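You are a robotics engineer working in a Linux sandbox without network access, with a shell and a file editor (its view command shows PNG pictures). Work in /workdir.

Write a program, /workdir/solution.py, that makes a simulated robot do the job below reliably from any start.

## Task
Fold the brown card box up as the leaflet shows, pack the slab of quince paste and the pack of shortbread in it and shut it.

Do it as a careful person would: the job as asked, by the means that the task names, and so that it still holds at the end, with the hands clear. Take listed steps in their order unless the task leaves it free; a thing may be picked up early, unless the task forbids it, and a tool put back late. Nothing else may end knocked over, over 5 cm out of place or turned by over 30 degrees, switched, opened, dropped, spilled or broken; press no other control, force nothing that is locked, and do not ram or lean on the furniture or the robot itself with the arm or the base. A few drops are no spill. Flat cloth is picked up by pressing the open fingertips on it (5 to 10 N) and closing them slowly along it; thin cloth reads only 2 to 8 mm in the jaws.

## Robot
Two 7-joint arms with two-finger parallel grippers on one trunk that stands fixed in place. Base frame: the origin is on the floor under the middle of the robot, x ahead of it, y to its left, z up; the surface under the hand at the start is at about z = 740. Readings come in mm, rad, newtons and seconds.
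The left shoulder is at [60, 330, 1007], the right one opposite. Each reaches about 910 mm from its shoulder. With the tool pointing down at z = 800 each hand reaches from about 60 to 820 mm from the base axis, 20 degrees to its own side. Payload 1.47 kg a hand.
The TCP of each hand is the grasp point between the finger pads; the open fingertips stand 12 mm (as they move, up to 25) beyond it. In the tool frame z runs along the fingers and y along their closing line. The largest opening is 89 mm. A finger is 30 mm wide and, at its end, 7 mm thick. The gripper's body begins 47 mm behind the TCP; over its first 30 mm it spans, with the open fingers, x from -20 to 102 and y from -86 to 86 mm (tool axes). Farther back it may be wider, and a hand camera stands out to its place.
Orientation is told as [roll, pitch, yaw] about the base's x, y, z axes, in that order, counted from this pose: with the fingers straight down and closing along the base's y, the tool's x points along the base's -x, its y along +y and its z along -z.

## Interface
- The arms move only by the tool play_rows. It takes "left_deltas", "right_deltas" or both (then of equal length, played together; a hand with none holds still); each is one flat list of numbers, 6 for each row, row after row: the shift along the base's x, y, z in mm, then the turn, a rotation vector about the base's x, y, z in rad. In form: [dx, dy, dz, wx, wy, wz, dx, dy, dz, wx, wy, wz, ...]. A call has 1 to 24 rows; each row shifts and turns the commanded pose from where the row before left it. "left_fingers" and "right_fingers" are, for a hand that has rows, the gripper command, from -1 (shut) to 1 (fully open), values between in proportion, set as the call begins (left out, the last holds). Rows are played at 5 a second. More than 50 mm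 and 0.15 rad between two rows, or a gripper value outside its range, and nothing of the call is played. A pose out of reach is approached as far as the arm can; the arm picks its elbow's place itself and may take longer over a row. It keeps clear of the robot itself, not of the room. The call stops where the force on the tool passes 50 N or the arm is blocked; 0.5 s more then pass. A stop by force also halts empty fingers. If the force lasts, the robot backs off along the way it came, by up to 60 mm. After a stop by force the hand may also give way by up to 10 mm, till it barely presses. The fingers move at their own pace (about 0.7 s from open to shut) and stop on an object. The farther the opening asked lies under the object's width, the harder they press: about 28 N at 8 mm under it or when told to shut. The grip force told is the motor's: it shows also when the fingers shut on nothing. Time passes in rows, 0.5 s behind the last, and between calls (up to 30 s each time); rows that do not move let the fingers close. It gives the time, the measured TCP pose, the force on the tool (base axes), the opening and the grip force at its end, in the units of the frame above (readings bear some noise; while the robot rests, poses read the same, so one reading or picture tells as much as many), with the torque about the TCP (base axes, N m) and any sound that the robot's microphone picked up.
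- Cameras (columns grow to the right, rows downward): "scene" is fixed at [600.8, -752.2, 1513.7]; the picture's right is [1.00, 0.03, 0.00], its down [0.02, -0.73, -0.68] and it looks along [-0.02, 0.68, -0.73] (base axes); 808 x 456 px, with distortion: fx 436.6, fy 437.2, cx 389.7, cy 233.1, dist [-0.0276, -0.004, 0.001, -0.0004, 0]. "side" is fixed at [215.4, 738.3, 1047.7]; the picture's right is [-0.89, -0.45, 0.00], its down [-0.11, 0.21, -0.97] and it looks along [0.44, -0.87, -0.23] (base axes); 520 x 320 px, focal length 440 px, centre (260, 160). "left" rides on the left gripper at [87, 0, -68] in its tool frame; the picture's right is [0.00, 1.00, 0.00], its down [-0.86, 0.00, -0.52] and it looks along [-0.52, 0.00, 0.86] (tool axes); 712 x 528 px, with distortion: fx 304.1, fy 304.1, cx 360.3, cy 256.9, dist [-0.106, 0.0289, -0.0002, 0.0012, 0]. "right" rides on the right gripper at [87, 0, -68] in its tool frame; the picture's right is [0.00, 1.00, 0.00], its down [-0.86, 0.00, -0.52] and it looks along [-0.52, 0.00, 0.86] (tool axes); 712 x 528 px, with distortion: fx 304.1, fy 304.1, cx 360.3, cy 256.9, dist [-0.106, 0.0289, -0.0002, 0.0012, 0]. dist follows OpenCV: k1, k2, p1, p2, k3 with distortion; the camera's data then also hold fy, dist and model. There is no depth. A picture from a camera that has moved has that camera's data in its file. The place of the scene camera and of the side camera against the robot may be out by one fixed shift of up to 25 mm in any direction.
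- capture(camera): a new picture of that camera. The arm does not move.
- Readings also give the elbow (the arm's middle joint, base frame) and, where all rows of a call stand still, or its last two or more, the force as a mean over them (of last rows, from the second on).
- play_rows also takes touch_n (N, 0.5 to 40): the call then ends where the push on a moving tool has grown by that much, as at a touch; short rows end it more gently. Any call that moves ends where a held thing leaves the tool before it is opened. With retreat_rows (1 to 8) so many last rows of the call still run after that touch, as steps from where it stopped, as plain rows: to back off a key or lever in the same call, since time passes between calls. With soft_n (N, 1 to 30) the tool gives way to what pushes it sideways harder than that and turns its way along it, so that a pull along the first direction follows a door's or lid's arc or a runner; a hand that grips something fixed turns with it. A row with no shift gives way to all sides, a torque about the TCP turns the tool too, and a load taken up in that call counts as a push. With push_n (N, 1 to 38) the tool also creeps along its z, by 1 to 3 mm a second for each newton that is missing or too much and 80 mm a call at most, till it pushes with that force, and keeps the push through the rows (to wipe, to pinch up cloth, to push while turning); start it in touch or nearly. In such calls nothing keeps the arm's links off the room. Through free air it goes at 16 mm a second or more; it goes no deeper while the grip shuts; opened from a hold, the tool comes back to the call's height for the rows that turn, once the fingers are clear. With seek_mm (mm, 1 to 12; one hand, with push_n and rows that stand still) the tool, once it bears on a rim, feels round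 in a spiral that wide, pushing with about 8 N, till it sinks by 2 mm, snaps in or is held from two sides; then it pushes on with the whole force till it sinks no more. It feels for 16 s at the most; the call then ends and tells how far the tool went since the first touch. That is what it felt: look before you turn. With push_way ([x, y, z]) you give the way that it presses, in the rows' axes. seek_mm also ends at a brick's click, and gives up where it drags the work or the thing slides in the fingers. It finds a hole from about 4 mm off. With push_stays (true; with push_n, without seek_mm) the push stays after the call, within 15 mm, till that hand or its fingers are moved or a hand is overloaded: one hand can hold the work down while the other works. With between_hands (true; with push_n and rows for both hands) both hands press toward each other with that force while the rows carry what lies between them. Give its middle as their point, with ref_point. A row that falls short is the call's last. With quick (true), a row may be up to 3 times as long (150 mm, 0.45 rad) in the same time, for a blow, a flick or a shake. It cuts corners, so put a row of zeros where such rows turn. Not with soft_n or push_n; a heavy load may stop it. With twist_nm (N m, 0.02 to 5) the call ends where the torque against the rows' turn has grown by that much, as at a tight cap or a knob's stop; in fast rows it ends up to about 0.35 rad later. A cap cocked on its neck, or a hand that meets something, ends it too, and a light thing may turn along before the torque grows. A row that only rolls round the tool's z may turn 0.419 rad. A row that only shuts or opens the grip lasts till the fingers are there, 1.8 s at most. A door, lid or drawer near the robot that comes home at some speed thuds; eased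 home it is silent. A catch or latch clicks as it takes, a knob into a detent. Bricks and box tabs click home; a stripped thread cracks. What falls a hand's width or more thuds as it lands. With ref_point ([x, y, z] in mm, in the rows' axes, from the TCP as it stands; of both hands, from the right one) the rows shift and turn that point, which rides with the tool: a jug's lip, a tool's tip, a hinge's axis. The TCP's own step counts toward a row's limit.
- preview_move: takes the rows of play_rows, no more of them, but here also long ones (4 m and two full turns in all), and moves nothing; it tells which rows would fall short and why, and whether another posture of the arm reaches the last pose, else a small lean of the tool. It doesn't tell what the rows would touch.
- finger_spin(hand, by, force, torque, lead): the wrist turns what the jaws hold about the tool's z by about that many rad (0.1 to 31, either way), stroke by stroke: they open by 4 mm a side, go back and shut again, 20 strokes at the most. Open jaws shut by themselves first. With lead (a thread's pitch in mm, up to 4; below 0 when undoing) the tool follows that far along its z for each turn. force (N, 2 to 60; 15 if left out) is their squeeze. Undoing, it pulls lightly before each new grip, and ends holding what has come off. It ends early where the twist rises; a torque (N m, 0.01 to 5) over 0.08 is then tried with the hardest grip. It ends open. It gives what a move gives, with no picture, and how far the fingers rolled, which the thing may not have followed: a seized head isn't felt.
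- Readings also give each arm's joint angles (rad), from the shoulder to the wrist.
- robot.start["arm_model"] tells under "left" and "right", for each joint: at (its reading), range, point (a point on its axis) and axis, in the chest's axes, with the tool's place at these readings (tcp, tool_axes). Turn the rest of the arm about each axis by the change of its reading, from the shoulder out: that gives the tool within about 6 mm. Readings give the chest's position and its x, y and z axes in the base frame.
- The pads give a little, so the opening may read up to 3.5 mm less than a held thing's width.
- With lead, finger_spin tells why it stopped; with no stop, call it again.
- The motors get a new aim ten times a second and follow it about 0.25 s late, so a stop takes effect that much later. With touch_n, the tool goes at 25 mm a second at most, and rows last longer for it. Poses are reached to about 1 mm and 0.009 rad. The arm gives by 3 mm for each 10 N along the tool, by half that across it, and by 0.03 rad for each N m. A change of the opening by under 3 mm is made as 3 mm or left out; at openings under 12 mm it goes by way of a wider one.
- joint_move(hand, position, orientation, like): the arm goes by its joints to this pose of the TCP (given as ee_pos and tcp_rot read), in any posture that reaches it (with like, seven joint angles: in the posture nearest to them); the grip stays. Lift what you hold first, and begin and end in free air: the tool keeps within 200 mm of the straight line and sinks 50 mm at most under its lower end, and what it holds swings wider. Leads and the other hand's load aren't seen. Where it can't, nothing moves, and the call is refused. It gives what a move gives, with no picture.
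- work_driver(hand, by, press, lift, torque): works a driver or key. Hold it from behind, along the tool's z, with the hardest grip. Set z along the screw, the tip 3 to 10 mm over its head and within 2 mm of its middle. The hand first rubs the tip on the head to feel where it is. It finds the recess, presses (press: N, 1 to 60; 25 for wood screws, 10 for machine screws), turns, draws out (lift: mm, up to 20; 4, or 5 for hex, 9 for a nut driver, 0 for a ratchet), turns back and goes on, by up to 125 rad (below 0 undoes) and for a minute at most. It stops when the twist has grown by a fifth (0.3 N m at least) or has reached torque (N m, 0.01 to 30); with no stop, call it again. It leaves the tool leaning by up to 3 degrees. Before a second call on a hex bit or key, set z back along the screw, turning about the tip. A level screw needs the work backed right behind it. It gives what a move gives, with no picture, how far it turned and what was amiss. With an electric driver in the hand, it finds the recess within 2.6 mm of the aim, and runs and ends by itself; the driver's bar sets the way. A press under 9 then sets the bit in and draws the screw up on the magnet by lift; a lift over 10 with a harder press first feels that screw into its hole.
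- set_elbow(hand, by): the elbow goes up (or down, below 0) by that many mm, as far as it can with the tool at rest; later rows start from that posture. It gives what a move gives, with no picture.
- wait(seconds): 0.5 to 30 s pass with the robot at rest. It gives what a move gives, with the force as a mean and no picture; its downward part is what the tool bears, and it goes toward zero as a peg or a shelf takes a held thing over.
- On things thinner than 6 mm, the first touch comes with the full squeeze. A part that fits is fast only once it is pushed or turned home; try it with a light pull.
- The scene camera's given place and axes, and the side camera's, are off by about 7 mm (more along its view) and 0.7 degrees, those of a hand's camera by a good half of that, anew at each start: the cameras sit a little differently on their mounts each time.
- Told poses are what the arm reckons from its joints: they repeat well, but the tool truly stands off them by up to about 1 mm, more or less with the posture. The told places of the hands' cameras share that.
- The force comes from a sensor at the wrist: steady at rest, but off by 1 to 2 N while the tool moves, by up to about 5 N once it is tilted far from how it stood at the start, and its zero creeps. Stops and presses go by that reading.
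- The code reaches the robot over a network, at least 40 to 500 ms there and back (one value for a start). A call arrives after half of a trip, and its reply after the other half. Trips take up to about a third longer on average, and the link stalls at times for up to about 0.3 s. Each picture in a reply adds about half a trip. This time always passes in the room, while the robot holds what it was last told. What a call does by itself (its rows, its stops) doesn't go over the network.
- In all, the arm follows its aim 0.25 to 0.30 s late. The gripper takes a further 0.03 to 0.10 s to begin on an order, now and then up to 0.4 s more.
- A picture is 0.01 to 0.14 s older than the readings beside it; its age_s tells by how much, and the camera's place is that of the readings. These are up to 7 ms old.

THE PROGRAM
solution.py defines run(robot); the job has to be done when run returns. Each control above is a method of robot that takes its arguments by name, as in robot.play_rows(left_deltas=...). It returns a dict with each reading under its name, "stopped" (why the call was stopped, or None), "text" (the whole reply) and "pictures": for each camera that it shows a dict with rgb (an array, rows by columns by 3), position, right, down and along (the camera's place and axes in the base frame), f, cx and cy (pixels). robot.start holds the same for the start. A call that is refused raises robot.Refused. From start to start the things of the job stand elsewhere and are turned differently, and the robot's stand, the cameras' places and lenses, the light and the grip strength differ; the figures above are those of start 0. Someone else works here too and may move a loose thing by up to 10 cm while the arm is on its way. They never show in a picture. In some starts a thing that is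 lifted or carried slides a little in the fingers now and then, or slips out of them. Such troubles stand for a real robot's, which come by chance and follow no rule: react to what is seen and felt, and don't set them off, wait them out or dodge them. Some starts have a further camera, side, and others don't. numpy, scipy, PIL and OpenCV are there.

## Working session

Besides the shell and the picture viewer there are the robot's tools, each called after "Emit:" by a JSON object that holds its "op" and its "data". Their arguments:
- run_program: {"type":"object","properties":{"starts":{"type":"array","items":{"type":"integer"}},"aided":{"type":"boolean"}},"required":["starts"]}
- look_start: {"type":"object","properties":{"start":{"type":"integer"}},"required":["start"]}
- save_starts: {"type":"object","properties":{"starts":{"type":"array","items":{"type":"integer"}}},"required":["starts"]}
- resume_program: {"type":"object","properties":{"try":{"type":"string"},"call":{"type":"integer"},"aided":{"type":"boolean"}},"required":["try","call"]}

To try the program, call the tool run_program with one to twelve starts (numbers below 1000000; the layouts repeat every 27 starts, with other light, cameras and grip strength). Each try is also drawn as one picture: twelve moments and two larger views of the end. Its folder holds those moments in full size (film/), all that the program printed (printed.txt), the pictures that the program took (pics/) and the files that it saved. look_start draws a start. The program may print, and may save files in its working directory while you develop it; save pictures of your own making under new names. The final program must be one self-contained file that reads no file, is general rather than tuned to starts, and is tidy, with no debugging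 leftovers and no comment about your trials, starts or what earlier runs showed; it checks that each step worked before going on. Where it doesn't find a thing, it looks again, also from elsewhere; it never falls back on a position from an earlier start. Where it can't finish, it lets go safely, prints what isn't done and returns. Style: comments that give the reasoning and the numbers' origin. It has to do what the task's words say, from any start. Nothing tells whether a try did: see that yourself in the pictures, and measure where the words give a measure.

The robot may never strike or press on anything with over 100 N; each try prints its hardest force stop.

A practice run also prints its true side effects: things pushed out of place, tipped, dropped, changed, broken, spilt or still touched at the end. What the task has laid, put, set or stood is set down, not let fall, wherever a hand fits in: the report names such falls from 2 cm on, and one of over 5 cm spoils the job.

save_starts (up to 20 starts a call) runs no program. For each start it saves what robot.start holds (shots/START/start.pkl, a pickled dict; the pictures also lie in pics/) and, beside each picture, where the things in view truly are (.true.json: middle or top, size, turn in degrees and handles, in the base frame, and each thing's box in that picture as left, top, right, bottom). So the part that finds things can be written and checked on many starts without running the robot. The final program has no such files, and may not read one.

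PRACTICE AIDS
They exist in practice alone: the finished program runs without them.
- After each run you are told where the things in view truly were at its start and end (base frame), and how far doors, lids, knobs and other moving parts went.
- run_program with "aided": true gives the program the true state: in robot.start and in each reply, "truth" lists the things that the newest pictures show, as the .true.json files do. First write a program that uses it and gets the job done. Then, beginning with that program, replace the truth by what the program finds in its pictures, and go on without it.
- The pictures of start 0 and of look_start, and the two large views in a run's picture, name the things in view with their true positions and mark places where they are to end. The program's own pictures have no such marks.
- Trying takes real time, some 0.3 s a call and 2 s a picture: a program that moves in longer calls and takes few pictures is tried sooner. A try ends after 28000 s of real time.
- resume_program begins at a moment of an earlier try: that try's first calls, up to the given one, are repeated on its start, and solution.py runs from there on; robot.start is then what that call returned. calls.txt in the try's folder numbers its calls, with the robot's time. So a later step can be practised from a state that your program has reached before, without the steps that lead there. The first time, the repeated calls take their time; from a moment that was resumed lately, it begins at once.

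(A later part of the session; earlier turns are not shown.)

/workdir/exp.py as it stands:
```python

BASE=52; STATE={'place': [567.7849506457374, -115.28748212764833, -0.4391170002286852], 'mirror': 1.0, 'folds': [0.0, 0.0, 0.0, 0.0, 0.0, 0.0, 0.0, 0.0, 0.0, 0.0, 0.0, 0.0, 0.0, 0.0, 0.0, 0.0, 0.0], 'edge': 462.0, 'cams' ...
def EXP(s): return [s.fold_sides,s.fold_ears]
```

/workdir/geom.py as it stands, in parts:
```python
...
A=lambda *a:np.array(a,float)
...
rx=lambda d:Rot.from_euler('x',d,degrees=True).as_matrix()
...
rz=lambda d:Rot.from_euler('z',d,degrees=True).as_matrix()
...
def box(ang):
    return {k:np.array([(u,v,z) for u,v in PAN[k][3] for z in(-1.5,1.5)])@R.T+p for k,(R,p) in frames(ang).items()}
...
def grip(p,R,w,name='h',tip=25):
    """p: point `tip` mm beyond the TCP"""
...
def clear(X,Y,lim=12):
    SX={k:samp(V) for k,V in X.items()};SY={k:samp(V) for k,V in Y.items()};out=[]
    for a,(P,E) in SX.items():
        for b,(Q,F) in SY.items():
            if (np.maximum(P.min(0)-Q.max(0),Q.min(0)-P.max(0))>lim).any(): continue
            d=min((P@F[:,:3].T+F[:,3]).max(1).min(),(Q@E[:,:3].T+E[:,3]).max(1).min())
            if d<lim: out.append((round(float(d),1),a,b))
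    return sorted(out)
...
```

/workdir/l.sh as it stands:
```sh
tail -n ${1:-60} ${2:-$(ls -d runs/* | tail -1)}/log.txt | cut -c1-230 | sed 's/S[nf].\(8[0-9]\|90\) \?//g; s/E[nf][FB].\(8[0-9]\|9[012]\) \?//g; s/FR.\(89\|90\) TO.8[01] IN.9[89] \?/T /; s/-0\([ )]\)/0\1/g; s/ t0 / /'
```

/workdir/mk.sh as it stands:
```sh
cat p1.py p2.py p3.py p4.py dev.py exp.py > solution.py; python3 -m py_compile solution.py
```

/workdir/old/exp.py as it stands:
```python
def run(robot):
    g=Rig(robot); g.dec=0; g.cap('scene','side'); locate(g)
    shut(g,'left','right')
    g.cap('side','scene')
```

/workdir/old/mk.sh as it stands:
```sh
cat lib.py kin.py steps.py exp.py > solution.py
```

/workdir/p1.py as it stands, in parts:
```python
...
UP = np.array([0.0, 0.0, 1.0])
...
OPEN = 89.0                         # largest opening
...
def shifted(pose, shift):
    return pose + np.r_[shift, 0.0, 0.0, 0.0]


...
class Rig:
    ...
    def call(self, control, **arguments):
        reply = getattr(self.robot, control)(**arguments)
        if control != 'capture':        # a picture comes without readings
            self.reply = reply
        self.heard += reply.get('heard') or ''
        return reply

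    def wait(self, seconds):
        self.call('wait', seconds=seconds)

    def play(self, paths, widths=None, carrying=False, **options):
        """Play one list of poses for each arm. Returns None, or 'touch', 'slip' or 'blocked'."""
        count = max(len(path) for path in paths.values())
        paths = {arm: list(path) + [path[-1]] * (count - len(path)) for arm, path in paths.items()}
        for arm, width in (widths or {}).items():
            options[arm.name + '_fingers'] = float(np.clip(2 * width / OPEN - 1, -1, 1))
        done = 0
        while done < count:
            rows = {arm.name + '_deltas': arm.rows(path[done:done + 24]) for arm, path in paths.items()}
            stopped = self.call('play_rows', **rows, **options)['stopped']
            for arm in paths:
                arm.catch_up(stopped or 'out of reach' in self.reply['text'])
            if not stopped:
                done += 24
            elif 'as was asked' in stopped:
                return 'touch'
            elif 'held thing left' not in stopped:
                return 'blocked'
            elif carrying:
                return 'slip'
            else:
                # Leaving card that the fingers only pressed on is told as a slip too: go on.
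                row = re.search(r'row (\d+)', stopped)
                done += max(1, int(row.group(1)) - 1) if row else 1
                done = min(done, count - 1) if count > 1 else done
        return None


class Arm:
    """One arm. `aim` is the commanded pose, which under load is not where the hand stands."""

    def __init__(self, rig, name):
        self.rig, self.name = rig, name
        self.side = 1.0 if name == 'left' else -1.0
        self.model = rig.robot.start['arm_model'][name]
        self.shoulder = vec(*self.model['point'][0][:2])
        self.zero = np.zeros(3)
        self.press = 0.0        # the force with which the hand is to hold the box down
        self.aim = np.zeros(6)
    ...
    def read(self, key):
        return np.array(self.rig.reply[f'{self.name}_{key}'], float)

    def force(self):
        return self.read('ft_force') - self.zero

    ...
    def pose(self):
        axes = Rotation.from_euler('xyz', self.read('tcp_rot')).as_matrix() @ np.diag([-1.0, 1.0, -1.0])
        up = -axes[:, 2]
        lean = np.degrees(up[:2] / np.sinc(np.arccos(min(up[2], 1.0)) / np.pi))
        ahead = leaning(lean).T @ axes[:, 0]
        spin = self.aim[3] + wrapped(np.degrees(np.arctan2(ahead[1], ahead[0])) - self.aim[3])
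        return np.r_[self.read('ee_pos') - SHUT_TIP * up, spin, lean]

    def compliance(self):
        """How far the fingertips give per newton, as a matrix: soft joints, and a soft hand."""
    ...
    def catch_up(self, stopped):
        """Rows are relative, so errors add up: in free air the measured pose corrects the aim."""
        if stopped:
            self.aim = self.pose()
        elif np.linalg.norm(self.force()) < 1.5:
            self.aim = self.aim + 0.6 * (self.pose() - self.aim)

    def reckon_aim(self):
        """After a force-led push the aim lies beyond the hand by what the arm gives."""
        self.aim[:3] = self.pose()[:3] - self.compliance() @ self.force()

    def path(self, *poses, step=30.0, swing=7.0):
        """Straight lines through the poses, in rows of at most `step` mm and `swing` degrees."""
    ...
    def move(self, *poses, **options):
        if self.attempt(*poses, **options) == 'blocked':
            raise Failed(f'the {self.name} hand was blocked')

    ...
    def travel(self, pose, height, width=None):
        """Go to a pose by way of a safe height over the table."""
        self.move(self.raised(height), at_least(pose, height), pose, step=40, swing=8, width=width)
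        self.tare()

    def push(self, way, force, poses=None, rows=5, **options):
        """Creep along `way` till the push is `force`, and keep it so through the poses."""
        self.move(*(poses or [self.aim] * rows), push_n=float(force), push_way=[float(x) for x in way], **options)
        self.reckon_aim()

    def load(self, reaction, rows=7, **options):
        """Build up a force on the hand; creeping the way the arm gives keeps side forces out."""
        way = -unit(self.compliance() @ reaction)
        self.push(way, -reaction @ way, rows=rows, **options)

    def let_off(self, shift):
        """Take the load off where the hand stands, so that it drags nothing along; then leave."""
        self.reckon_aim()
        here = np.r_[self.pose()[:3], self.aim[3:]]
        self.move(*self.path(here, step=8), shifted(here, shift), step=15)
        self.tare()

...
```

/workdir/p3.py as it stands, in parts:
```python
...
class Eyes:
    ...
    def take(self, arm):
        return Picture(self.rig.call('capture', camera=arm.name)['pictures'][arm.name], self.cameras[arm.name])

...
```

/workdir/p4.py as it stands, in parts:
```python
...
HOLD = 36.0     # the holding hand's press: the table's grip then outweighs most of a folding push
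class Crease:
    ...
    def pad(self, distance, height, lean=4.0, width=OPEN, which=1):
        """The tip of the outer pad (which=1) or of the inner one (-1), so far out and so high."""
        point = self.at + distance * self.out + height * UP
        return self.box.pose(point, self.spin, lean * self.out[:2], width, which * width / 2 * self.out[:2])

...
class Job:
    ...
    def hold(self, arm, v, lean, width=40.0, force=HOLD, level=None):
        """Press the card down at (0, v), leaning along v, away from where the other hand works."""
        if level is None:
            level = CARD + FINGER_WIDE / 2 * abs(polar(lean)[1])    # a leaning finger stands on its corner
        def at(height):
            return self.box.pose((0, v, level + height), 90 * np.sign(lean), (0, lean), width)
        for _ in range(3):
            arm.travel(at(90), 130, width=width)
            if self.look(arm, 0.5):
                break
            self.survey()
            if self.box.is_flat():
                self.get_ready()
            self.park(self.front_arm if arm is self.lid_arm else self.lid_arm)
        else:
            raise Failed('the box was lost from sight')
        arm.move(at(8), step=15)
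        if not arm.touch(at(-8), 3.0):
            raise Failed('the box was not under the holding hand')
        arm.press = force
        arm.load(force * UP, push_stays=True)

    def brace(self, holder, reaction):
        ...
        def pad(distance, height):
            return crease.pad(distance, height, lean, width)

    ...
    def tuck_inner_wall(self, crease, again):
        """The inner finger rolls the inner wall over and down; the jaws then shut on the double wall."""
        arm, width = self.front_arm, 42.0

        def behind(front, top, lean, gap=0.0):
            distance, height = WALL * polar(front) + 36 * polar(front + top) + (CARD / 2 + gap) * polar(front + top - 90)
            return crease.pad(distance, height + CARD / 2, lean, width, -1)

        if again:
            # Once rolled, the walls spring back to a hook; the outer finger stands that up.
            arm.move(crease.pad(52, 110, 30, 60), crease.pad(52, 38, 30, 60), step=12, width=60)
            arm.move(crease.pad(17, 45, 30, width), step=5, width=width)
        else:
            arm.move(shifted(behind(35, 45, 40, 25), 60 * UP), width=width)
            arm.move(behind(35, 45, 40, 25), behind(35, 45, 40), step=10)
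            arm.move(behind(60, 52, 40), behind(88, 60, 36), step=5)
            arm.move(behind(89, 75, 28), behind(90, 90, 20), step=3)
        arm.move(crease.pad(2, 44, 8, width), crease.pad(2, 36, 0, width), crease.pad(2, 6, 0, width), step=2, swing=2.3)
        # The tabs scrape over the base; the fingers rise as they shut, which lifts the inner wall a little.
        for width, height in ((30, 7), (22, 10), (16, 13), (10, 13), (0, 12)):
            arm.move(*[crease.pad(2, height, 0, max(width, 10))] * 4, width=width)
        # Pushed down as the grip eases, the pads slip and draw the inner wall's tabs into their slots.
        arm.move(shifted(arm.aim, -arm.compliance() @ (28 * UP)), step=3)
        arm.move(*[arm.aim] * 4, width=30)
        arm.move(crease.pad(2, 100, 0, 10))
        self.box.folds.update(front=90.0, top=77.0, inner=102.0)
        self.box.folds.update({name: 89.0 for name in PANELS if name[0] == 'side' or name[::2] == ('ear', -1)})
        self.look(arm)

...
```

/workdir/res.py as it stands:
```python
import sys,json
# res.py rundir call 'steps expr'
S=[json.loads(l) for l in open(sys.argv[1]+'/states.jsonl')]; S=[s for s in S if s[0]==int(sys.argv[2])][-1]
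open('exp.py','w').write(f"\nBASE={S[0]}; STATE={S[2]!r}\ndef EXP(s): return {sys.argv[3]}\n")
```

```bash
cd /workdir; cat > rx.py <<'P'
import sys,json
# rx.py rundir statecall call  < body : resume at any call, with the job's state from an earlier traced call
S=[json.loads(l) for l in open(sys.argv[1]+'/states.jsonl')]; S=[s for s in S if s[0]==int(sys.argv[2])][-1]
body=''.join('    '+l for l in sys.stdin)
open('exp.py','w').write(f"\nBASE={sys.argv[3]}; STATE={S[2]!r}\ndef EXP(s):\n    F,H=s.front_arm,s.lid_arm\n"+("" if sys.argv[2]==sys.argv[3] else "    for a in s.arms: a.aim=a.pose(); a.reckon_aim()\n")+body+"    return []\n")
P
python3 rx.py runs/052_start33 52 98 <<'P'
s.eyes.take(F)
H.move(H.aim,width=20,push_n=36.,push_way=[0,0,-1.],push_stays=True)
s.eyes.take(F)
s.rig.wait(1)
H.let_off(60*UP)
s.eyes.take(F)
s.rig.wait(1)
P
sh mk.sh; head -3 runs/052_start33/calls.txt; tail -2 runs/052_start33/calls.txt; python3 - <<'P'
from geom import *
for du in (0,-3,-5):
  for a in (125,130,135,140):
    R=rx(-25)@rz(90)@np.diag([1,-1,-1.])
    print(du,a,clear(box({'LS':a}),grip(A(du,45,7.5),R,42),6)[:6])
P
```

```text
1 3.7 s play_rows
2 8.1 s joint_move
3 12.1 s joint_move
132 307.3 s play_rows
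133 308.8 s play_rows
0 125 [(-0.9, 'base', 'hpad+'), (-0.9, 'base', 'hpad-'), (5.1, 'LS', 'hfing-')]
0 130 [(-0.9, 'base', 'hpad+'), (-0.9, 'base', 'hpad-'), (4.6, 'LS', 'hfing-')]
0 135 [(-0.9, 'base', 'hpad+'), (-0.9, 'base', 'hpad-'), (4.1, 'LS', 'hfing-')]
0 140 [(-0.9, 'base', 'hpad+'), (-0.9, 'base', 'hpad-'), (3.9, 'LS', 'hfing-')]
-3 125 [(-0.9, 'base', 'hpad+'), (-0.9, 'base', 'hpad-'), (3.4, 'LS', 'hfing-'), (5.3, 'LBE', 'hfing-')]
-3 130 [(-0.9, 'base', 'hpad+'), (-0.9, 'base', 'hpad-'), (2.7, 'LS', 'hfing-'), (5.3, 'LBE', 'hfing-')]
-3 135 [(-0.9, 'base', 'hpad+'), (-0.9, 'base', 'hpad-'), (2.2, 'LS', 'hfing-'), (5.4, 'LBE', 'hfing-')]
-3 140 [(-0.9, 'base', 'hpad+'), (-0.9, 'base', 'hpad-'), (2.0, 'LS', 'hfing-'), (4.4, 'LS', 'hinner-')]
-5 125 [(-0.9, 'base', 'hpad+'), (-0.9, 'base', 'hpad-'), (1.9, 'LS', 'hfing-'), (4.7, 'LBE', 'hfing-')]
-5 130 [(-0.9, 'base', 'hpad+'), (-0.9, 'base', 'hpad-'), (1.2, 'LS', 'hfing-'), (4.8, 'LBE', 'hfing-')]
-5 135 [(-0.9, 'base', 'hpad+'), (-0.9, 'base', 'hpad-'), (0.9, 'LS', 'hfing-'), (3.8, 'LS', 'hinner-')]
-5 140 [(-0.9, 'base', 'hpad+'), (-0.9, 'base', 'hpad-'), (0.7, 'LS', 'hfing-'), (3.1, 'LS', 'hinner-'), (4.4, 'LS', 'hpad-')]
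```

Emit:
{"op": "resume_program", "data": {"try": "052_start33", "call": 98, "aided": true}}

```text
start 33: the program ran to its end; ended at 258 s after 8 calls; force stops 0; side effects: none; picture: runs/053_start33/film.png
truly, at the start (base frame, mm): brown card box middle [647.0, -84.0, 741.0], turned 39.0 degrees; slab of quince paste middle [766.0, -441.0, 748.0], turned 172.0 degrees; brown card box inside top [646.0, -82.0, 743.0], turned 39.0 degrees; pack of shortbread middle [647.0, 301.0, 748.0], turned 156.0 degrees; brown card box lid flap middle [441.0, 171.0, 741.0], turned to 0.0 degrees (shut 90.0, open 0.0); brown card box lid middle [506.0, 90.0, 741.0], turned to -0.0 degrees (shut 90.0, open 0.0); brown card box left lid wing middle [424.0, 28.0, 741.0], turned to 0.0 degrees (shut 90.0, open 0.0); brown card box right lid wing middle [585.0, 158.0, 741.0], turned to 0.0 degrees (shut 90.0, open 0.0); brown card box back wall middle [575.0, 5.0, 741.0], turned to -0.0 degrees (shut 90.0, open 0.0); brown card box left back ear middle [487.0, -68.0, 741.0], turned to 0.0 degrees (shut 90.0, open 0.0); brown card box right back ear middle [664.0, 76.0, 741.0], turned to 0.0 degrees (shut 90.0, open 0.0); brown card box left side middle [558.0, -155.0, 741.0], turned to 0.0 degrees (shut 90.0, open 0.0); brown card box right side middle [735.0, -12.0, 741.0], turned to -0.0 degrees (shut 90.0, open 0.0)
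truly, at the end (base frame, mm): brown card box middle [569.0, -115.0, 741.0], turned 0.0 degrees; slab of quince paste middle [766.0, -441.0, 748.0], turned 172.0 degrees; brown card box inside top [569.0, -113.0, 743.0], turned 0.0 degrees; pack of shortbread middle [673.0, 342.0, 748.0], turned 154.0 degrees; brown card box back wall middle [570.0, 0.0, 742.0], turned to 0.3 degrees (shut 90.0, open 0.0); brown card box left side middle [478.0, -114.0, 769.0], turned to 80.5 degrees (shut 90.0, open 0.0); brown card box left back ear middle [478.0, -2.0, 769.0], turned to -1.2 degrees (shut 90.0, open 0.0); brown card box left front ear middle [477.0, -227.0, 769.0], turned to -1.2 degrees (shut 90.0, open 0.0); brown card box right side middle [660.0, -115.0, 769.0], turned to 81.3 degrees (shut 90.0, open 0.0); brown card box right back ear middle [661.0, -2.0, 769.0], turned to -1.0 degrees (shut 90.0, open 0.0); brown card box front wall middle [569.0, -229.0, 742.0], turned to 0.0 degrees (shut 90.0, open 0.0); brown card box wall top middle [568.0, -260.0, 742.0], turned to -0.0 degrees (shut 90.0, open 0.0); brown card box lid middle [570.0, 109.0, 742.0], turned to -0.4 degrees (shut 90.0, open 0.0); brown card box right front ear middle [660.0, -228.0, 769.0], turned to -1.0 degrees (shut 90.0, open 0.0); brown card box inner wall middle [568.0, -290.0, 742.0], turned to 0.0 degrees (shut 90.0, open 0.0); brown card box left lid wing middle [467.0, 113.0, 742.0], turned to 0.1 degrees (shut 90.0, open 0.0)
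truly, parts that move: brown card box lid flap turns from 90 (shut) to 0 (open) degrees: 0 at the start, -0.1 to 0 on the way, -0.1 at the end; brown card box lid turns from 90 (shut) to 0 (open) degrees: -0 at the start, -0.4 to -0 on the way, -0.4 at the end; brown card box left lid wing turns from 90 (shut) to 0 (open) degrees: 0 at the start, 0 to 0.1 on the way, 0.1 at the end; brown card box right lid wing turns from 90 (shut) to 0 (open) degrees: 0 at the start, 0 to 0 on the way, 0 at the end; brown card box back wall turns from 90 (shut) to 0 (open) degrees: -0 at the start, -0 to 0.4 on the way, 0.3 at the end; brown card box left back ear turns from 90 (shut) to 0 (open) degrees: 0 at the start, -2.4 to 0.1 on the way, -1.2 at the end; brown card box right back ear turns from 90 (shut) to 0 (open) degrees: 0 at the start, -4.7 to 0.1 on the way, -1 at the end; brown card box left side turns from 90 (shut) to 0 (open) degrees: 0 at the start, 0 to 135.7 on the way, 80.5 at the end
```

```bash
cd /workdir; cat runs/053_start33/log.txt | cut -c1-200; grep -n "hold(" p4.py
```

```text
100 H(-10 44 6) f(-0 -1 32) w33  | 569 -115 -0 t0 Sn=80 Sf=81
102 Hf(-2 2 36)  
103 H(-10 46 37) f(-0 -0 -0) w20 LEFT 
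104 H(-10 45 68) f(-0 0 -0) w20  
106  
DONE | 569 -115 -0 t0 Sn=80 Sf=81 [([766.0, -441.0, 748.0], 172.0), ([673.0, 342.0, 748.0], 154.0)]
188:    def hold(self, arm, v, lean, width=40.0, force=HOLD, level=None):
286:        self.hold(self.lid_arm, 45, 25)
319:        self.hold(self.lid_arm, 235, 25, force=25)
403:        self.hold(self.lid_arm, 50, 28, width=0, force=28)
424:        self.hold(self.front_arm, 165, -25)
434:        self.hold(self.front_arm, -HALF - CARD / 2, -30, force=20, level=RIM)
```

```bash
cd /workdir
python3 - <<'P'
s=open('p1.py').read()
a=s.index("    def play(self"); b=s.index("class Arm:")
s=s[:a]+'''    def play(self, paths, widths=None, carrying=False, **options):
        """Play one list of poses for each arm. Returns None, or 'touch', 'slip' or 'blocked'."""
        arms, count = list(paths), max(len(path) for path in paths.values())
        rows = [[paths[arm][min(row, len(paths[arm]) - 1)] for arm in arms] for row in range(count)]
        for arm, width in (widths or {}).items():
            options[arm.name + '_fingers'] = float(np.clip(2 * width / OPEN - 1, -1, 1))
        stops = 0
        while rows and stops < 5:
            # A stop sets the aims back, so that the way to the next row may take several.
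            parts = max(len(arm.path(pose, step=45, swing=7.1)) for arm, pose in zip(arms, rows[0]))
            rows[:1] = np.linspace([arm.aim for arm in arms], rows[0], parts + 1)[1:]
            deltas = {arm.name + '_deltas': arm.rows(path) for arm, path in zip(arms, zip(*rows[:24]))}
            stopped = self.call('play_rows', **deltas, **options)['stopped']
            for arm in arms:
                arm.catch_up(stopped or 'out of reach' in self.reply['text'])
            if not stopped:
                rows = rows[24:]
                continue
            holders = [arm for arm in (self.left, self.right) if arm.press and arm not in arms]
            if 'as was asked' in stopped:
                return 'touch'
            if 'held thing left' in stopped:
                # Leaving card that the fingers only pressed on is told as a slip too.
                if carrying:
                    return 'slip'
            elif holders and f'{holders[0].name} hand' in stopped:
                # A jolt of the box has overloaded the hand that holds it, and so ended its push.
                holders[0].catch_up(stopped)
                holders[0].bear_down(holders[0].press)
            else:
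                return 'blocked'
            row = re.search(r'row (\\d+)', stopped)
            rows = rows[min(max(1, int(row.group(1)) - 1) if row else 0, len(rows) - 1):]
            stops += 1
        return 'blocked' if rows else None


'''+s[b:]
s=s.replace("pose, step=40, swing=8, width=width)","pose, step=40, width=width)")
s=s.replace('''    def let_off(self, shift):
        """Take the load off where the hand stands, so that it drags nothing along; then leave."""
''','''    def bear_down(self, force):
        """Press down, and keep pressing while the other hand works."""
        self.press = force
        self.load(force * UP, push_stays=True)

    def let_off(self, shift):
        """Take the load off where the hand stands, so that it drags nothing along; then leave."""
        self.press = 0.0
''')
open('p1.py','w').write(s)
s=open('p4.py').read()
s=s.replace('''        arm.press = force
        arm.load(force * UP, push_stays=True)
''','''        arm.bear_down(force)
''')
s=s.replace("lean, width=40.0, force=HOLD","lean, width=30.0, force=HOLD")
s=s.replace("self.hold(self.lid_arm, 50, 28, width=0, force=28)","self.hold(self.lid_arm, 25, 24, width=0, force=28)")
s=s.replace("arm.move(shifted(arm.aim, -arm.compliance() @ (28 * UP)), step=3)","arm.move(shifted(arm.aim, -arm.compliance() @ ((30 - arm.force()[2]) * UP)), step=3)")
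s=s.replace("        arm.move(crease.pad(2, 100, 0, 10))\n","        arm.move(crease.pad(2, 100, 0, 10), step=10)\n")
open('p4.py','w').write(s)
P
python3 - <<'P'
from geom import *
ang={'LS':88,'RS':88,'LBE':88,'RBE':88,'LFE':90,'RFE':90,'FW':90,'WT':75,'IW':10}
for v0,l in((50,28),(25,24),(20,22),(15,22)):
    R=rx(-l)@rz(90)@np.diag([1,-1,-1.]); H=grip(A(0,v0,3+15*np.sin(np.radians(l))),R,0)
    print(v0,l,clear(box(ang),H,10)[:6])
    for w,v,z,ll in((42,-68,6,0),(42,-68,44,-8),(30,-72,50,0),(0,-81,59,0),(16,-90,48,0),(16,-110,40,10),(16,-142,9,25),(42,-68,100,0)):
        print('   ',w,v,z,clear(grip(A(0,v,z),rx(-ll)@np.diag([1,-1,-1.]),w,'f'),H,25)[:2])
P
python3 res.py runs/051_start46 139 '[s.fold_front]' && sh mk.sh
```

```text
50 28 [(0.4, 'base', 'hpad+'), (0.4, 'base', 'hpad-'), (2.3, 'LBE', 'hfing-'), (2.3, 'RBE', 'hfing+'), (6.6, 'LBE', 'hknuck-'), (6.6, 'RBE', 'hknuck+')]
    42 -68 6 []
    42 -68 44 []
    30 -72 50 []
    0 -81 59 []
    16 -90 48 []
    16 -110 40 []
    16 -142 9 []
    42 -68 100 []
25 24 [(0.4, 'base', 'hpad+'), (0.4, 'base', 'hpad-')]
    42 -68 6 [(23.3, 'fknuck-', 'hblack')]
    42 -68 44 [(15.9, 'fknuck-', 'hblack')]
    30 -72 50 [(13.3, 'fknuck-', 'hblack')]
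    0 -81 59 []
    16 -90 48 []
    16 -110 40 []
    16 -142 9 []
    42 -68 100 [(22.5, 'fknuck-', 'hblack')]
20 22 [(0.4, 'base', 'hpad+'), (0.4, 'base', 'hpad-')]
    42 -68 6 [(17.4, 'fknuck-', 'hblack'), (19.0, 'fbody', 'hblack')]
    42 -68 44 [(8.1, 'fknuck-', 'hblack')]
    30 -72 50 [(6.3, 'fknuck-', 'hblack')]
    0 -81 59 []
    16 -90 48 []
    16 -110 40 []
    16 -142 9 []
    42 -68 100 [(13.9, 'fknuck-', 'hblack')]
15 22 [(0.4, 'base', 'hpad+'), (0.4, 'base', 'hpad-')]
    42 -68 6 [(14.4, 'fbody', 'hblack'), (14.5, 'fknuck-', 'hblack')]
    42 -68 44 [(3.5, 'fknuck-', 'hblack'), (18.4, 'ffing-', 'hblack')]
    30 -72 50 [(2.3, 'fknuck-', 'hblack'), (18.8, 'ffing-', 'hblack')]
    0 -81 59 []
    16 -90 48 []
    16 -110 40 []
    16 -142 9 []
    42 -68 100 [(10.9, 'fknuck-', 'hblack'), (21.3, 'ffing-', 'hblack')]
```

Emit:
{"op": "resume_program", "data": {"try": "051_start46", "call": 139, "aided": true}}

```text
start 46: the program ran to its end; ended at 497 s after 52 calls; force stops 0; side effects: none; picture: runs/054_start46/film.png
truly, at the start (base frame, mm): brown card box middle [622.0, 55.0, 741.0], turned 160.0 degrees; slab of quince paste middle [574.0, -424.0, 748.0], turned -53.0 degrees; brown card box inside top [621.0, 53.0, 743.0], turned 160.0 degrees; pack of shortbread middle [540.0, 364.0, 748.0], turned 94.0 degrees; brown card box right lid wing middle [448.0, -123.0, 741.0], turned to 0.0 degrees (shut 90.0, open 0.0); brown card box lid middle [546.0, -155.0, 741.0], turned to 0.0 degrees (shut 90.0, open 0.0); brown card box lid flap middle [511.0, -253.0, 741.0], turned to 0.0 degrees (shut 90.0, open 0.0); brown card box right back ear middle [477.0, -12.0, 741.0], turned to 0.0 degrees (shut 90.0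, open 0.0); brown card box back wall middle [583.0, -53.0, 741.0], turned to -0.0 degrees (shut 90.0, open 0.0); brown card box right side middle [515.0, 94.0, 741.0], turned to -0.0 degrees (shut 90.0, open 0.0); brown card box right front ear middle [553.0, 199.0, 741.0], turned to -0.0 degrees (shut 90.0, open 0.0); brown card box left lid wing middle [643.0, -193.0, 741.0], turned to 0.0 degrees (shut 90.0, open 0.0); brown card box left back ear middle [691.0, -90.0, 741.0], turned to 0.0 degrees (shut 90.0, open 0.0); brown card box front wall middle [661.0, 162.0, 741.0], turned to -0.0 degrees (shut 90.0, open 0.0); brown card box wall top middle [671.0, 191.0, 741.0], turned to -0.0 degrees (shut 90.0, open 0.0); brown card box inner wall middle [682.0, 220.0, 741.0], turned to -0.0 degrees (shut 90.0, open 0.0)
truly, at the end (base frame, mm): brown card box middle [512.0, 112.0, 741.0], turned -179.0 degrees; slab of quince paste middle [499.0, -374.0, 748.0], turned -48.0 degrees; brown card box inside top [512.0, 110.0, 743.0], turned -179.0 degrees; pack of shortbread middle [517.0, 430.0, 748.0], turned 94.0 degrees; brown card box right back ear middle [456.0, 27.0, 770.0], turned to 88.4 degrees (shut 90.0, open 0.0); brown card box left back ear middle [572.0, 28.0, 770.0], turned to 86.8 degrees (shut 90.0, open 0.0); brown card box wall top middle [511.0, 195.0, 797.0], turned to 80.4 degrees (shut 90.0, open 0.0); brown card box left side middle [599.0, 114.0, 769.0], turned to 88.7 degrees (shut 90.0, open 0.0); brown card box right side middle [425.0, 110.0, 769.0], turned to 88.8 degrees (shut 90.0, open 0.0); brown card box inner wall middle [511.0, 192.0, 771.0], turned to 98.7 degrees (shut 90.0, open 0.0); brown card box back wall middle [514.0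, -2.0, 742.0], turned to 0.2 degrees (shut 90.0, open 0.0); brown card box front wall middle [511.0, 199.0, 769.0], turned to 89.6 degrees (shut 90.0, open 0.0); brown card box left front ear middle [568.0, 196.0, 770.0], turned to 89.6 degrees (shut 90.0, open 0.0); brown card box right front ear middle [453.0, 194.0, 770.0], turned to 89.6 degrees (shut 90.0, open 0.0); brown card box lid middle [516.0, -111.0, 742.0], turned to -0.2 degrees (shut 90.0, open 0.0); brown card box left lid wing middle [620.0, -113.0, 742.0], turned to 0.1 degrees (shut 90.0, open 0.0)
truly, parts that move: brown card box right lid wing turns from 90 (shut) to 0 (open) degrees: 0 at the start, 0 to 0.2 on the way, 0.2 at the end; brown card box lid turns from 90 (shut) to 0 (open) degrees: 0 at the start, -0.4 to 0.8 on the way, -0.2 at the end; brown card box lid flap turns from 90 (shut) to 0 (open) degrees: 0 at the start, -0.1 to 0.2 on the way, 0.2 at the end; brown card box right back ear turns from 90 (shut) to 0 (open) degrees: 0 at the start, -3.7 to 149.5 on the way, 88.4 at the end; brown card box back wall turns from 90 (shut) to 0 (open) degrees: -0 at the start, -1 to 2.1 on the way, 0.2 at the end; brown card box right side turns from 90 (shut) to 0 (open) degrees: -0 at the start, -0 to 136.5 on the way, 88.8 at the end; brown card box right front ear turns from 90 (shut) to 0 (open) degrees: -0 at the start, -3.8 to 142.7 on the way, 89.6 at the end; brown card box left lid wing turns from 90 (shut) to 0 (open) degrees: 0 at the start, 0 to 0.2 on the way, 0.1 at the end
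```

```bash
cd /workdir; sh l.sh 32
```

```text
163 crease_wall_top:1057 F(1 -81 49) f(1 -1 -1) w30 Hf(0 3 28)  | 513 111 1 FR=82 TO=11 Sn=79 Sf=79 
164 crease_wall_top:1058 F(1 -88 49) f(1 -1 0) w16 Hf(-1 3 28)  
165 crease_wall_top:1059 F(1 -141 9) f(0 -1 4) w16 Hf(0 3 27)  | 513 111 1 TO=92 IN=11 Sn=79 Sf=79 
166 crease_wall_top:1060 Ff(1 -1 4) Hf(0 3 27)  | 513 111 1 TO=94 IN=10 Sn=79 Sf=79 
167 crease_wall_top:1061 F(1 -136 35) f(0 0 0) w16 Hf(-1 3 28)  | 513 111 1 FR=26 TO=56 Sn=79 Sf=79 
168 crease_wall_top:1062 F(1 -137 36) f(0 0 0) w60 Hf(0 3 27)  | 513 111 1 FR=24 TO=54 Sn=79 Sf=79 
169 crease_wall_top:1063 F(0 -134 120) f(0 0 0) w60 Hf(0 2 27)  
   fold TO 40.5 24.00
== tuck_inner_wall 170 450s
171 tuck_inner_wall:1080 F(0 -179 110) f(0 0 0) w42 Hf(0 3 27)  
172 tuck_inner_wall:1081 F(0 -155 53) f(0 -1 0) w42 Hf(0 2 27)  | 513 111 1 FR=30 TO=61 Sn=79 Sf=79 
173 tuck_inner_wall:1082 F(0 -75 63) f(0 -2 1) w42 Hf(0 3 27)  | 513 111 1 FR=85 TO=62 IN=2 Sn=79 EnF=96 Sf=79 EfF=96 
174 tuck_inner_wall:1083 F(1 -68 53) f(-2 1 7) w43 Hf(0 2 27)  | 513 111 1 FR=91 TO=73 IN=10 EnF=109 EfF=109 
175 tuck_inner_wall:1084 F(1 -67 13) f(0 -1 4) w43 Hf(-1 2 28)  | 513 111 1 FR=90 TO=96 IN=45 
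176 tuck_inner_wall:1084 F(0 -67 5) f(0 1 2) w42 Hf(-1 2 29)  | 513 111 1 FR=90 TO=96 IN=45 
177 tuck_inner_wall:1087 F(-1 -73 5) f(-1 1 0) w31 Hf(-1 2 28)  | 513 111 1 FR=89 TO=96 IN=60 
178 tuck_inner_wall:1087 F(1 -77 11) f(1 1 0) w23 Hf(-1 2 28) LEFT | 513 111 1 FR=89 TO=86 IN=77 
179 tuck_inner_wall:1087 F(1 -77 11) f(3 0 1) w23 Hf(-1 2 28)  | 513 111 1 FR=89 TO=87 IN=77 
180 tuck_inner_wall:1087 F(0 -79 11) f(4 3 -4) w20 Hf(-1 1 28)  | 513 112 1 FR=89 TO=82 IN=85 
181 tuck_inner_wall:1087 F(-1 -82 12) f(3 3 -2) w16 Hf(-1 1 28)  | 512 112 1 FR=89 TO=73 IN=100 
182 tuck_inner_wall:1087 F(-1 -85 12) f(-1 -2 1) w9 Hf(-1 1 28)  | 512 112 1 FR=90 TO=71 IN=110 
183 tuck_inner_wall:1089 F(0 -85 10) f(0 -3 25) w9 Hf(0 1 27) heard: click, click  | 512 112 1 FR=90 TO=80 IN=100 
184 tuck_inner_wall:1090 F(-1 -85 10) f(0 0 0) w30 Hf(-1 1 28)  | 512 112 1 T 
185 tuck_inner_wall:1091 F(-6 -85 92) f(0 0 0) w30 Hf(-1 1 28)  
   fit True 38 62 moved -1.1 0.9 0.4 err 0.8 -0.4 0.1 
== press_tabs_home 186 485s
187 press_tabs_home:1098 F(-2 -82 66) f(0 0 0) w0 Hf(-1 1 28)  
188 press_tabs_home:1100 F(-1 -80 59) f(0 0 0) w0 Hf(0 1 28) TOUCH 
189 press_tabs_home:1104 F(-1 -81 119) f(0 0 0) w0 Hf(-1 1 27)  
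190 park:890 F(-20 -311 200) f(0 0 0) w0 Hf(-1 1 28)  
191 fold_front:1120 H(0 23 119) f(0 0 0) w0  
DONE | 512 112 1 T [([499.0, -374.0, 748.0], -48.0), ([517.0, 430.0, 748.0], 94.0)]
```

```bash
cd /workdir; : > exp.py; sh mk.sh
```

```text
(no output)
```

Emit:
{"op": "run_program", "data": {"starts": [33,39,45,35], "aided": true}}

```text
start 33: the program ran to its end; ended at 873 s after 356 calls; force stops 1, the hardest at 50 N; side effects: none; picture: runs/055_start33/film.png
truly, at the start (base frame, mm): brown card box middle [647.0, -84.0, 741.0], turned 39.0 degrees; slab of quince paste middle [766.0, -441.0, 748.0], turned 172.0 degrees; brown card box inside top [646.0, -82.0, 743.0], turned 39.0 degrees; pack of shortbread middle [647.0, 301.0, 748.0], turned 156.0 degrees; brown card box lid flap middle [441.0, 171.0, 741.0], turned to 0.0 degrees (shut 90.0, open 0.0); brown card box lid middle [506.0, 90.0, 741.0], turned to -0.0 degrees (shut 90.0, open 0.0); brown card box left lid wing middle [424.0, 28.0, 741.0], turned to 0.0 degrees (shut 90.0, open 0.0); brown card box right lid wing middle [585.0, 158.0, 741.0], turned to 0.0 degrees (shut 90.0, open 0.0); brown card box back wall middle [575.0, 5.0, 741.0], turned to -0.0 degrees (shut 90.0, open 0.0); brown card box left back ear middle [487.0, -68.0, 741.0], turned to 0.0 degrees (shut 90.0, open 0.0); brown card box right back ear middle [664.0, 76.0, 741.0], turned to 0.0 degrees (shut 90.0, open 0.0); brown card box left side middle [558.0, -155.0, 741.0], turned to 0.0 degrees (shut 90.0, open 0.0); brown card box right side middle [735.0, -12.0, 741.0], turned to -0.0 degrees (shut 90.0, open 0.0)
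truly, at the end (base frame, mm): brown card box middle [566.0, -116.0, 741.0], turned -1.0 degrees; slab of quince paste middle [566.0, -147.0, 751.0], turned 179.0 degrees; brown card box inside top [566.0, -114.0, 743.0], turned -1.0 degrees; pack of shortbread middle [569.0, -78.0, 751.0], turned 179.0 degrees; brown card box wall top middle [564.0, -200.0, 797.0], turned to 81.0 degrees (shut 90.0, open 0.0); brown card box front wall middle [564.0, -203.0, 769.0], turned to 89.6 degrees (shut 90.0, open 0.0); brown card box left front ear middle [507.0, -198.0, 769.0], turned to 89.6 degrees (shut 90.0, open 0.0); brown card box inner wall middle [564.0, -196.0, 770.0], turned to 98.1 degrees (shut 90.0, open 0.0); brown card box lid flap middle [564.0, -191.0, 770.0], turned to 86.4 degrees (shut 90.0, open 0.0); brown card box right front ear middle [622.0, -201.0, 769.0], turned to 89.6 degrees (shut 90.0, open 0.0); brown card box lid middle [566.0, -109.0, 795.0], turned to 93.5 degrees (shut 90.0, open 0.0); brown card box left side middle [479.0, -114.0, 769.0], turned to 89.5 degrees (shut 90.0, open 0.0); brown card box left lid wing middle [484.0, -110.0, 773.0], turned to 90.7 degrees (shut 90.0, open 0.0); brown card box right side middle [653.0, -118.0, 769.0], turned to 89.5 degrees (shut 90.0, open 0.0); brown card box right lid wing middle [648.0, -113.0, 773.0], turned to 90.9 degrees (shut 90.0, open 0.0); brown card box back wall middle [568.0, -28.0, 769.0], turned to 87.8 degrees (shut 90.0, open 0.0)
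truly, parts that move: brown card box lid flap turns from 90 (shut) to 0 (open) degrees: 0 at the start, 0 to 106.7 on the way, 86.4 at the end; brown card box lid turns from 90 (shut) to 0 (open) degrees: -0 at the start, -0.7 to 93.5 on the way, 93.5 at the end; brown card box left lid wing turns from 90 (shut) to 0 (open) degrees: 0 at the start, 0 to 152.4 on the way, 90.7 at the end; brown card box right lid wing turns from 90 (shut) to 0 (open) degrees: 0 at the start, 0 to 152.6 on the way, 90.9 at the end; brown card box back wall turns from 90 (shut) to 0 (open) degrees: -0 at the start, -1.7 to 90.5 on the way, 87.8 at the end; brown card box left back ear turns from 90 (shut) to 0 (open) degrees: 0 at the start, -1.7 to 149.7 on the way, 89.8 at the end; brown card box right back ear turns from 90 (shut) to 0 (open) degrees: 0 at the start, -2.7 to 149 on the way, 89.8 at the end; brown card box left side turns from 90 (shut) to 0 (open) degrees: 0 at the start, 0 to 135.2 on the way, 89.5 at the end

start 39: the program ran to its end; ended at 890 s after 375 calls; force stops 0; side effects: none; picture: runs/055_start39/film.png
truly, at the start (base frame, mm): brown card box middle [643.0, 41.0, 741.0], turned 1.0 degrees; slab of quince paste middle [827.0, -310.0, 748.0], turned 92.0 degrees; brown card box inside top [643.0, 43.0, 743.0], turned 1.0 degrees; pack of shortbread middle [592.0, 476.0, 748.0], turned -51.0 degrees; brown card box lid flap middle [635.0, 369.0, 741.0], turned to 0.0 degrees (shut 90.0, open 0.0); brown card box left lid wing middle [534.0, 265.0, 741.0], turned to 0.0 degrees (shut 90.0, open 0.0); brown card box lid middle [637.0, 264.0, 741.0], turned to 0.0 degrees (shut 90.0, open 0.0); brown card box right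 lid wing middle [741.0, 270.0, 741.0], turned to 0.0 degrees (shut 90.0, open 0.0); brown card box left back ear middle [526.0, 151.0, 741.0], turned to 0.0 degrees (shut 90.0, open 0.0); brown card box back wall middle [640.0, 155.0, 741.0], turned to -0.0 degrees (shut 90.0, open 0.0); brown card box right back ear middle [754.0, 156.0, 741.0], turned to 0.0 degrees (shut 90.0, open 0.0); brown card box left side middle [528.0, 38.0, 741.0], turned to -0.0 degrees (shut 90.0, open 0.0); leaflet middle [905.0, 175.0, 873.0], turned -90.0 degrees; brown card box right side middle [757.0, 44.0, 741.0], turned to -0.0 degrees (shut 90.0, open 0.0)
truly, at the end (base frame, mm): brown card box middle [561.0, -115.0, 741.0], turned -1.0 degrees; slab of quince paste middle [557.0, -149.0, 751.0], turned 178.0 degrees; brown card box inside top [562.0, -114.0, 743.0], turned -1.0 degrees; pack of shortbread middle [564.0, -78.0, 751.0], turned 0.0 degrees; brown card box wall top middle [560.0, -199.0, 797.0], turned to 81.2 degrees (shut 90.0, open 0.0); brown card box front wall middle [560.0, -202.0, 769.0], turned to 89.6 degrees (shut 90.0, open 0.0); brown card box inner wall middle [560.0, -195.0, 770.0], turned to 98.0 degrees (shut 90.0, open 0.0); brown card box left front ear middle [503.0, -198.0, 769.0], turned to 89.6 degrees (shut 90.0, open 0.0); brown card box lid flap middle [560.0, -191.0, 771.0], turned to 86.8 degrees (shut 90.0, open 0.0); brown card box right front ear middle [618.0, -200.0, 769.0], turned to 89.6 degrees (shut 90.0, open 0.0); brown card box lid middle [562.0, -108.0, 795.0], turned to 93.1 degrees (shut 90.0, open 0.0); brown card box left side middle [475.0, -114.0, 769.0], turned to 89.4 degrees (shut 90.0, open 0.0); brown card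 box left lid wing middle [480.0, -110.0, 774.0], turned to 91.2 degrees (shut 90.0, open 0.0); brown card box right lid wing middle [643.0, -113.0, 774.0], turned to 90.3 degrees (shut 90.0, open 0.0); brown card box right side middle [648.0, -117.0, 769.0], turned to 89.4 degrees (shut 90.0, open 0.0); leaflet middle [905.0, 175.0, 873.0], turned -90.0 degrees
truly, parts that move: brown card box lid flap turns from 90 (shut) to 0 (open) degrees: 0 at the start, 0 to 106.8 on the way, 86.8 at the end; brown card box left lid wing turns from 90 (shut) to 0 (open) degrees: 0 at the start, 0 to 153.4 on the way, 91.2 at the end; brown card box lid turns from 90 (shut) to 0 (open) degrees: 0 at the start, -0.6 to 93.1 on the way, 93.1 at the end; brown card box right lid wing turns from 90 (shut) to 0 (open) degrees: 0 at the start, 0 to 151.7 on the way, 90.3 at the end; brown card box left back ear turns from 90 (shut) to 0 (open) degrees: 0 at the start, -3.4 to 149.6 on the way, 89.5 at the end; brown card box back wall turns from 90 (shut) to 0 (open) degrees: -0 at the start, -3.7 to 90.4 on the way, 87.9 at the end; brown card box right back ear turns from 90 (shut) to 0 (open) degrees: 0 at the start, -2.2 to 149.2 on the way, 89.5 at the end; brown card box left side turns from 90 (shut) to 0 (open) degrees: -0 at the start, -0.1 to 136.3 on the way, 89.4 at the end

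start 45: the program ran to its end; ended at 1018 s after 372 calls; force stops 0; side effects: none; picture: runs/055_start45/film.png
truly, at the start (base frame, mm): brown card box middle [611.0, -92.0, 741.0], turned 138.0 degrees; slab of quince paste middle [564.0, -538.0, 748.0], turned -29.0 degrees; brown card box inside top [610.0, -93.0, 743.0], turned 138.0 degrees; pack of shortbread middle [567.0, 227.0, 748.0], turned 66.0 degrees; brown card box right side middle [527.0, -15.0, 741.0], turned to 0.0 degrees (shut 90.0, open 0.0); brown card box left lid wing middle [535.0, -329.0, 741.0], turned to 0.0 degrees (shut 90.0, open 0.0); brown card box right front ear middle [603.0, 68.0, 741.0], turned to -0.0 degrees (shut 90.0, open 0.0); brown card box lid flap middle [391.0, -335.0, 741.0], turned to 0.0 degrees (shut 90.0, open 0.0); brown card box lid middle [461.0, -257.0, 741.0], turned to -0.0 degrees (shut 90.0, open 0.0); brown card box right back ear middle [451.0, -99.0, 741.0], turned to 0.0 degrees (shut 90.0, open 0.0); brown card box left back ear middle [620.0, -252.0, 741.0], turned to 0.0 degrees (shut 90.0, open 0.0); brown card box back wall middle [534.0, -177.0, 741.0], turned to -0.0 degrees (shut 90.0, open 0.0); brown card box right lid wing middle [382.0, -190.0, 741.0], turned to 0.0 degrees (shut 90.0, open 0.0); brown card box front wall middle [688.0, -8.0, 741.0], turned to -0.0 degrees (shut 90.0, open 0.0); brown card box wall top middle [709.0, 15.0, 741.0], turned to -0.0 degrees (shut 90.0, open 0.0); brown card box inner wall middle [730.0, 38.0, 741.0], turned to -0.0 degrees (shut 90.0, open 0.0)
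truly, at the end (base frame, mm): brown card box middle [507.0, 116.0, 741.0], turned -180.0 degrees; slab of quince paste middle [511.0, 149.0, 751.0], turned 1.0 degrees; brown card box inside top [507.0, 114.0, 743.0], turned -180.0 degrees; pack of shortbread middle [511.0, 78.0, 751.0], turned 1.0 degrees; brown card box wall top middle [506.0, 200.0, 797.0], turned to 81.1 degrees (shut 90.0, open 0.0); brown card box front wall middle [506.0, 203.0, 769.0], turned to 89.6 degrees (shut 90.0, open 0.0); brown card box right front ear middle [448.0, 199.0, 769.0], turned to 89.6 degrees (shut 90.0, open 0.0); brown card box inner wall middle [506.0, 196.0, 770.0], turned to 98.0 degrees (shut 90.0, open 0.0); brown card box lid flap middle [506.0, 192.0, 772.0], turned to 89.5 degrees (shut 90.0, open 0.0); brown card box left front ear middle [563.0, 200.0, 769.0], turned to 89.6 degrees (shut 90.0, open 0.0); brown card box lid middle [507.0, 111.0, 796.0], turned to 90.7 degrees (shut 90.0, open 0.0); brown card box right lid wing middle [425.0, 113.0, 774.0], turned to 90.6 degrees (shut 90.0, open 0.0); brown card box right side middle [420.0, 115.0, 769.0], turned to 89.3 degrees (shut 90.0, open 0.0); brown card box left lid wing middle [588.0, 115.0, 774.0], turned to 92.1 degrees (shut 90.0, open 0.0); brown card box left side middle [593.0, 117.0, 769.0], turned to 89.3 degrees (shut 90.0, open 0.0); brown card box back wall middle [507.0, 29.0, 769.0], turned to 89.7 degrees (shut 90.0, open 0.0)
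truly, parts that move: brown card box right side turns from 90 (shut) to 0 (open) degrees: 0 at the start, 0 to 136.4 on the way, 89.3 at the end; brown card box left lid wing turns from 90 (shut) to 0 (open) degrees: 0 at the start, 0 to 154.2 on the way, 92.1 at the end; brown card box right front ear turns from 90 (shut) to 0 (open) degrees: -0 at the start, -3.6 to 142.7 on the way, 89.6 at the end; brown card box lid flap turns from 90 (shut) to 0 (open) degrees: 0 at the start, -0.1 to 105.8 on the way, 89.5 at the end; brown card box lid turns from 90 (shut) to 0 (open) degrees: -0 at the start, -0.7 to 90.7 on the way, 90.7 at the end; brown card box right back ear turns from 90 (shut) to 0 (open) degrees: 0 at the start, -3.6 to 150.6 on the way, 89.6 at the end; brown card box left back ear turns from 90 (shut) to 0 (open) degrees: 0 at the start, -3.3 to 149.9 on the way, 89.6 at the end; brown card box back wall turns from 90 (shut) to 0 (open) degrees: -0 at the start, -1.7 to 90.4 on the way, 89.7 at the end

start 35: the program ran to its end; ended at 826 s after 355 calls; force stops 0; side effects: none; picture: runs/055_start35/film.png
truly, at the start (base frame, mm): brown card box middle [653.0, -19.0, 741.0], turned 10.0 degrees; slab of quince paste middle [645.0, -413.0, 748.0], turned 92.0 degrees; brown card box inside top [652.0, -17.0, 743.0], turned 10.0 degrees; pack of shortbread middle [622.0, 402.0, 748.0], turned 103.0 degrees; brown card box left lid wing middle [512.0, 187.0, 741.0], turned to 0.0 degrees (shut 90.0, open 0.0); brown card box left back ear middle [521.0, 72.0, 741.0], turned to 0.0 degrees (shut 90.0, open 0.0); brown card box left front ear middle [560.0, -149.0, 741.0], turned to -0.0 degrees (shut 90.0,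 open 0.0); brown card box left side middle [540.0, -39.0, 741.0], turned to -0.0 degrees (shut 90.0, open 0.0); brown card box lid middle [614.0, 201.0, 741.0], turned to 0.0 degrees (shut 90.0, open 0.0); brown card box lid flap middle [597.0, 304.0, 741.0], turned to 0.0 degrees (shut 90.0, open 0.0); brown card box back wall middle [633.0, 94.0, 741.0], turned to -0.0 degrees (shut 90.0, open 0.0); brown card box front wall middle [672.0, -132.0, 741.0], turned to -0.0 degrees (shut 90.0, open 0.0); brown card box wall top middle [678.0, -162.0, 741.0], turned to -0.0 degrees (shut 90.0, open 0.0); brown card box inner wall middle [683.0, -192.0, 741.0], turned to -0.0 degrees (shut 90.0, open 0.0); brown card box right lid wing middle [716.0, 222.0, 741.0], turned to 0.0 degrees (shut 90.0, open 0.0)
truly, at the end (base frame, mm): brown card box middle [562.0, -106.0, 741.0], turned -1.0 degrees; slab of quince paste middle [566.0, -131.0, 751.0], turned 180.0 degrees; brown card box inside top [562.0, -104.0, 743.0], turned -1.0 degrees; pack of shortbread middle [564.0, -67.0, 751.0], turned -179.0 degrees; brown card box wall top middle [561.0, -189.0, 797.0], turned to 81.0 degrees (shut 90.0, open 0.0); brown card box front wall middle [561.0, -193.0, 769.0], turned to 89.6 degrees (shut 90.0, open 0.0); brown card box inner wall middle [561.0, -185.0, 770.0], turned to 98.2 degrees (shut 90.0, open 0.0); brown card box left front ear middle [503.0, -188.0, 769.0], turned to 89.6 degrees (shut 90.0, open 0.0); brown card box lid flap middle [561.0, -181.0, 770.0], turned to 86.4 degrees (shut 90.0, open 0.0); brown card box right front ear middle [618.0, -190.0, 769.0], turned to 89.6 degrees (shut 90.0, open 0.0); brown card box lid middle [562.0, -99.0,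 795.0], turned to 93.4 degrees (shut 90.0, open 0.0); brown card box left side middle [475.0, -105.0, 769.0], turned to 89.5 degrees (shut 90.0, open 0.0); brown card box left lid wing middle [480.0, -101.0, 773.0], turned to 91.5 degrees (shut 90.0, open 0.0); brown card box right lid wing middle [643.0, -103.0, 773.0], turned to 92.2 degrees (shut 90.0, open 0.0); brown card box right side middle [648.0, -107.0, 769.0], turned to 89.5 degrees (shut 90.0, open 0.0); brown card box back wall middle [563.0, -18.0, 769.0], turned to 87.9 degrees (shut 90.0, open 0.0)
truly, parts that move: brown card box left lid wing turns from 90 (shut) to 0 (open) degrees: 0 at the start, 0 to 153.7 on the way, 91.5 at the end; brown card box left back ear turns from 90 (shut) to 0 (open) degrees: 0 at the start, -3 to 149.7 on the way, 89.9 at the end; brown card box left front ear turns from 90 (shut) to 0 (open) degrees: -0 at the start, -3 to 143.4 on the way, 89.6 at the end; brown card box left side turns from 90 (shut) to 0 (open) degrees: -0 at the start, -0 to 136 on the way, 89.5 at the end; brown card box lid turns from 90 (shut) to 0 (open) degrees: 0 at the start, -0.9 to 93.4 on the way, 93.4 at the end; brown card box lid flap turns from 90 (shut) to 0 (open) degrees: 0 at the start, 0 to 107.2 on the way, 86.4 at the end; brown card box back wall turns from 90 (shut) to 0 (open) degrees: -0 at the start, -3.9 to 90.5 on the way, 87.9 at the end; brown card box front wall turns from 90 (shut) to 0 (open) degrees: -0 at the start, -0 to 91.7 on the way, 89.6 at the end
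```

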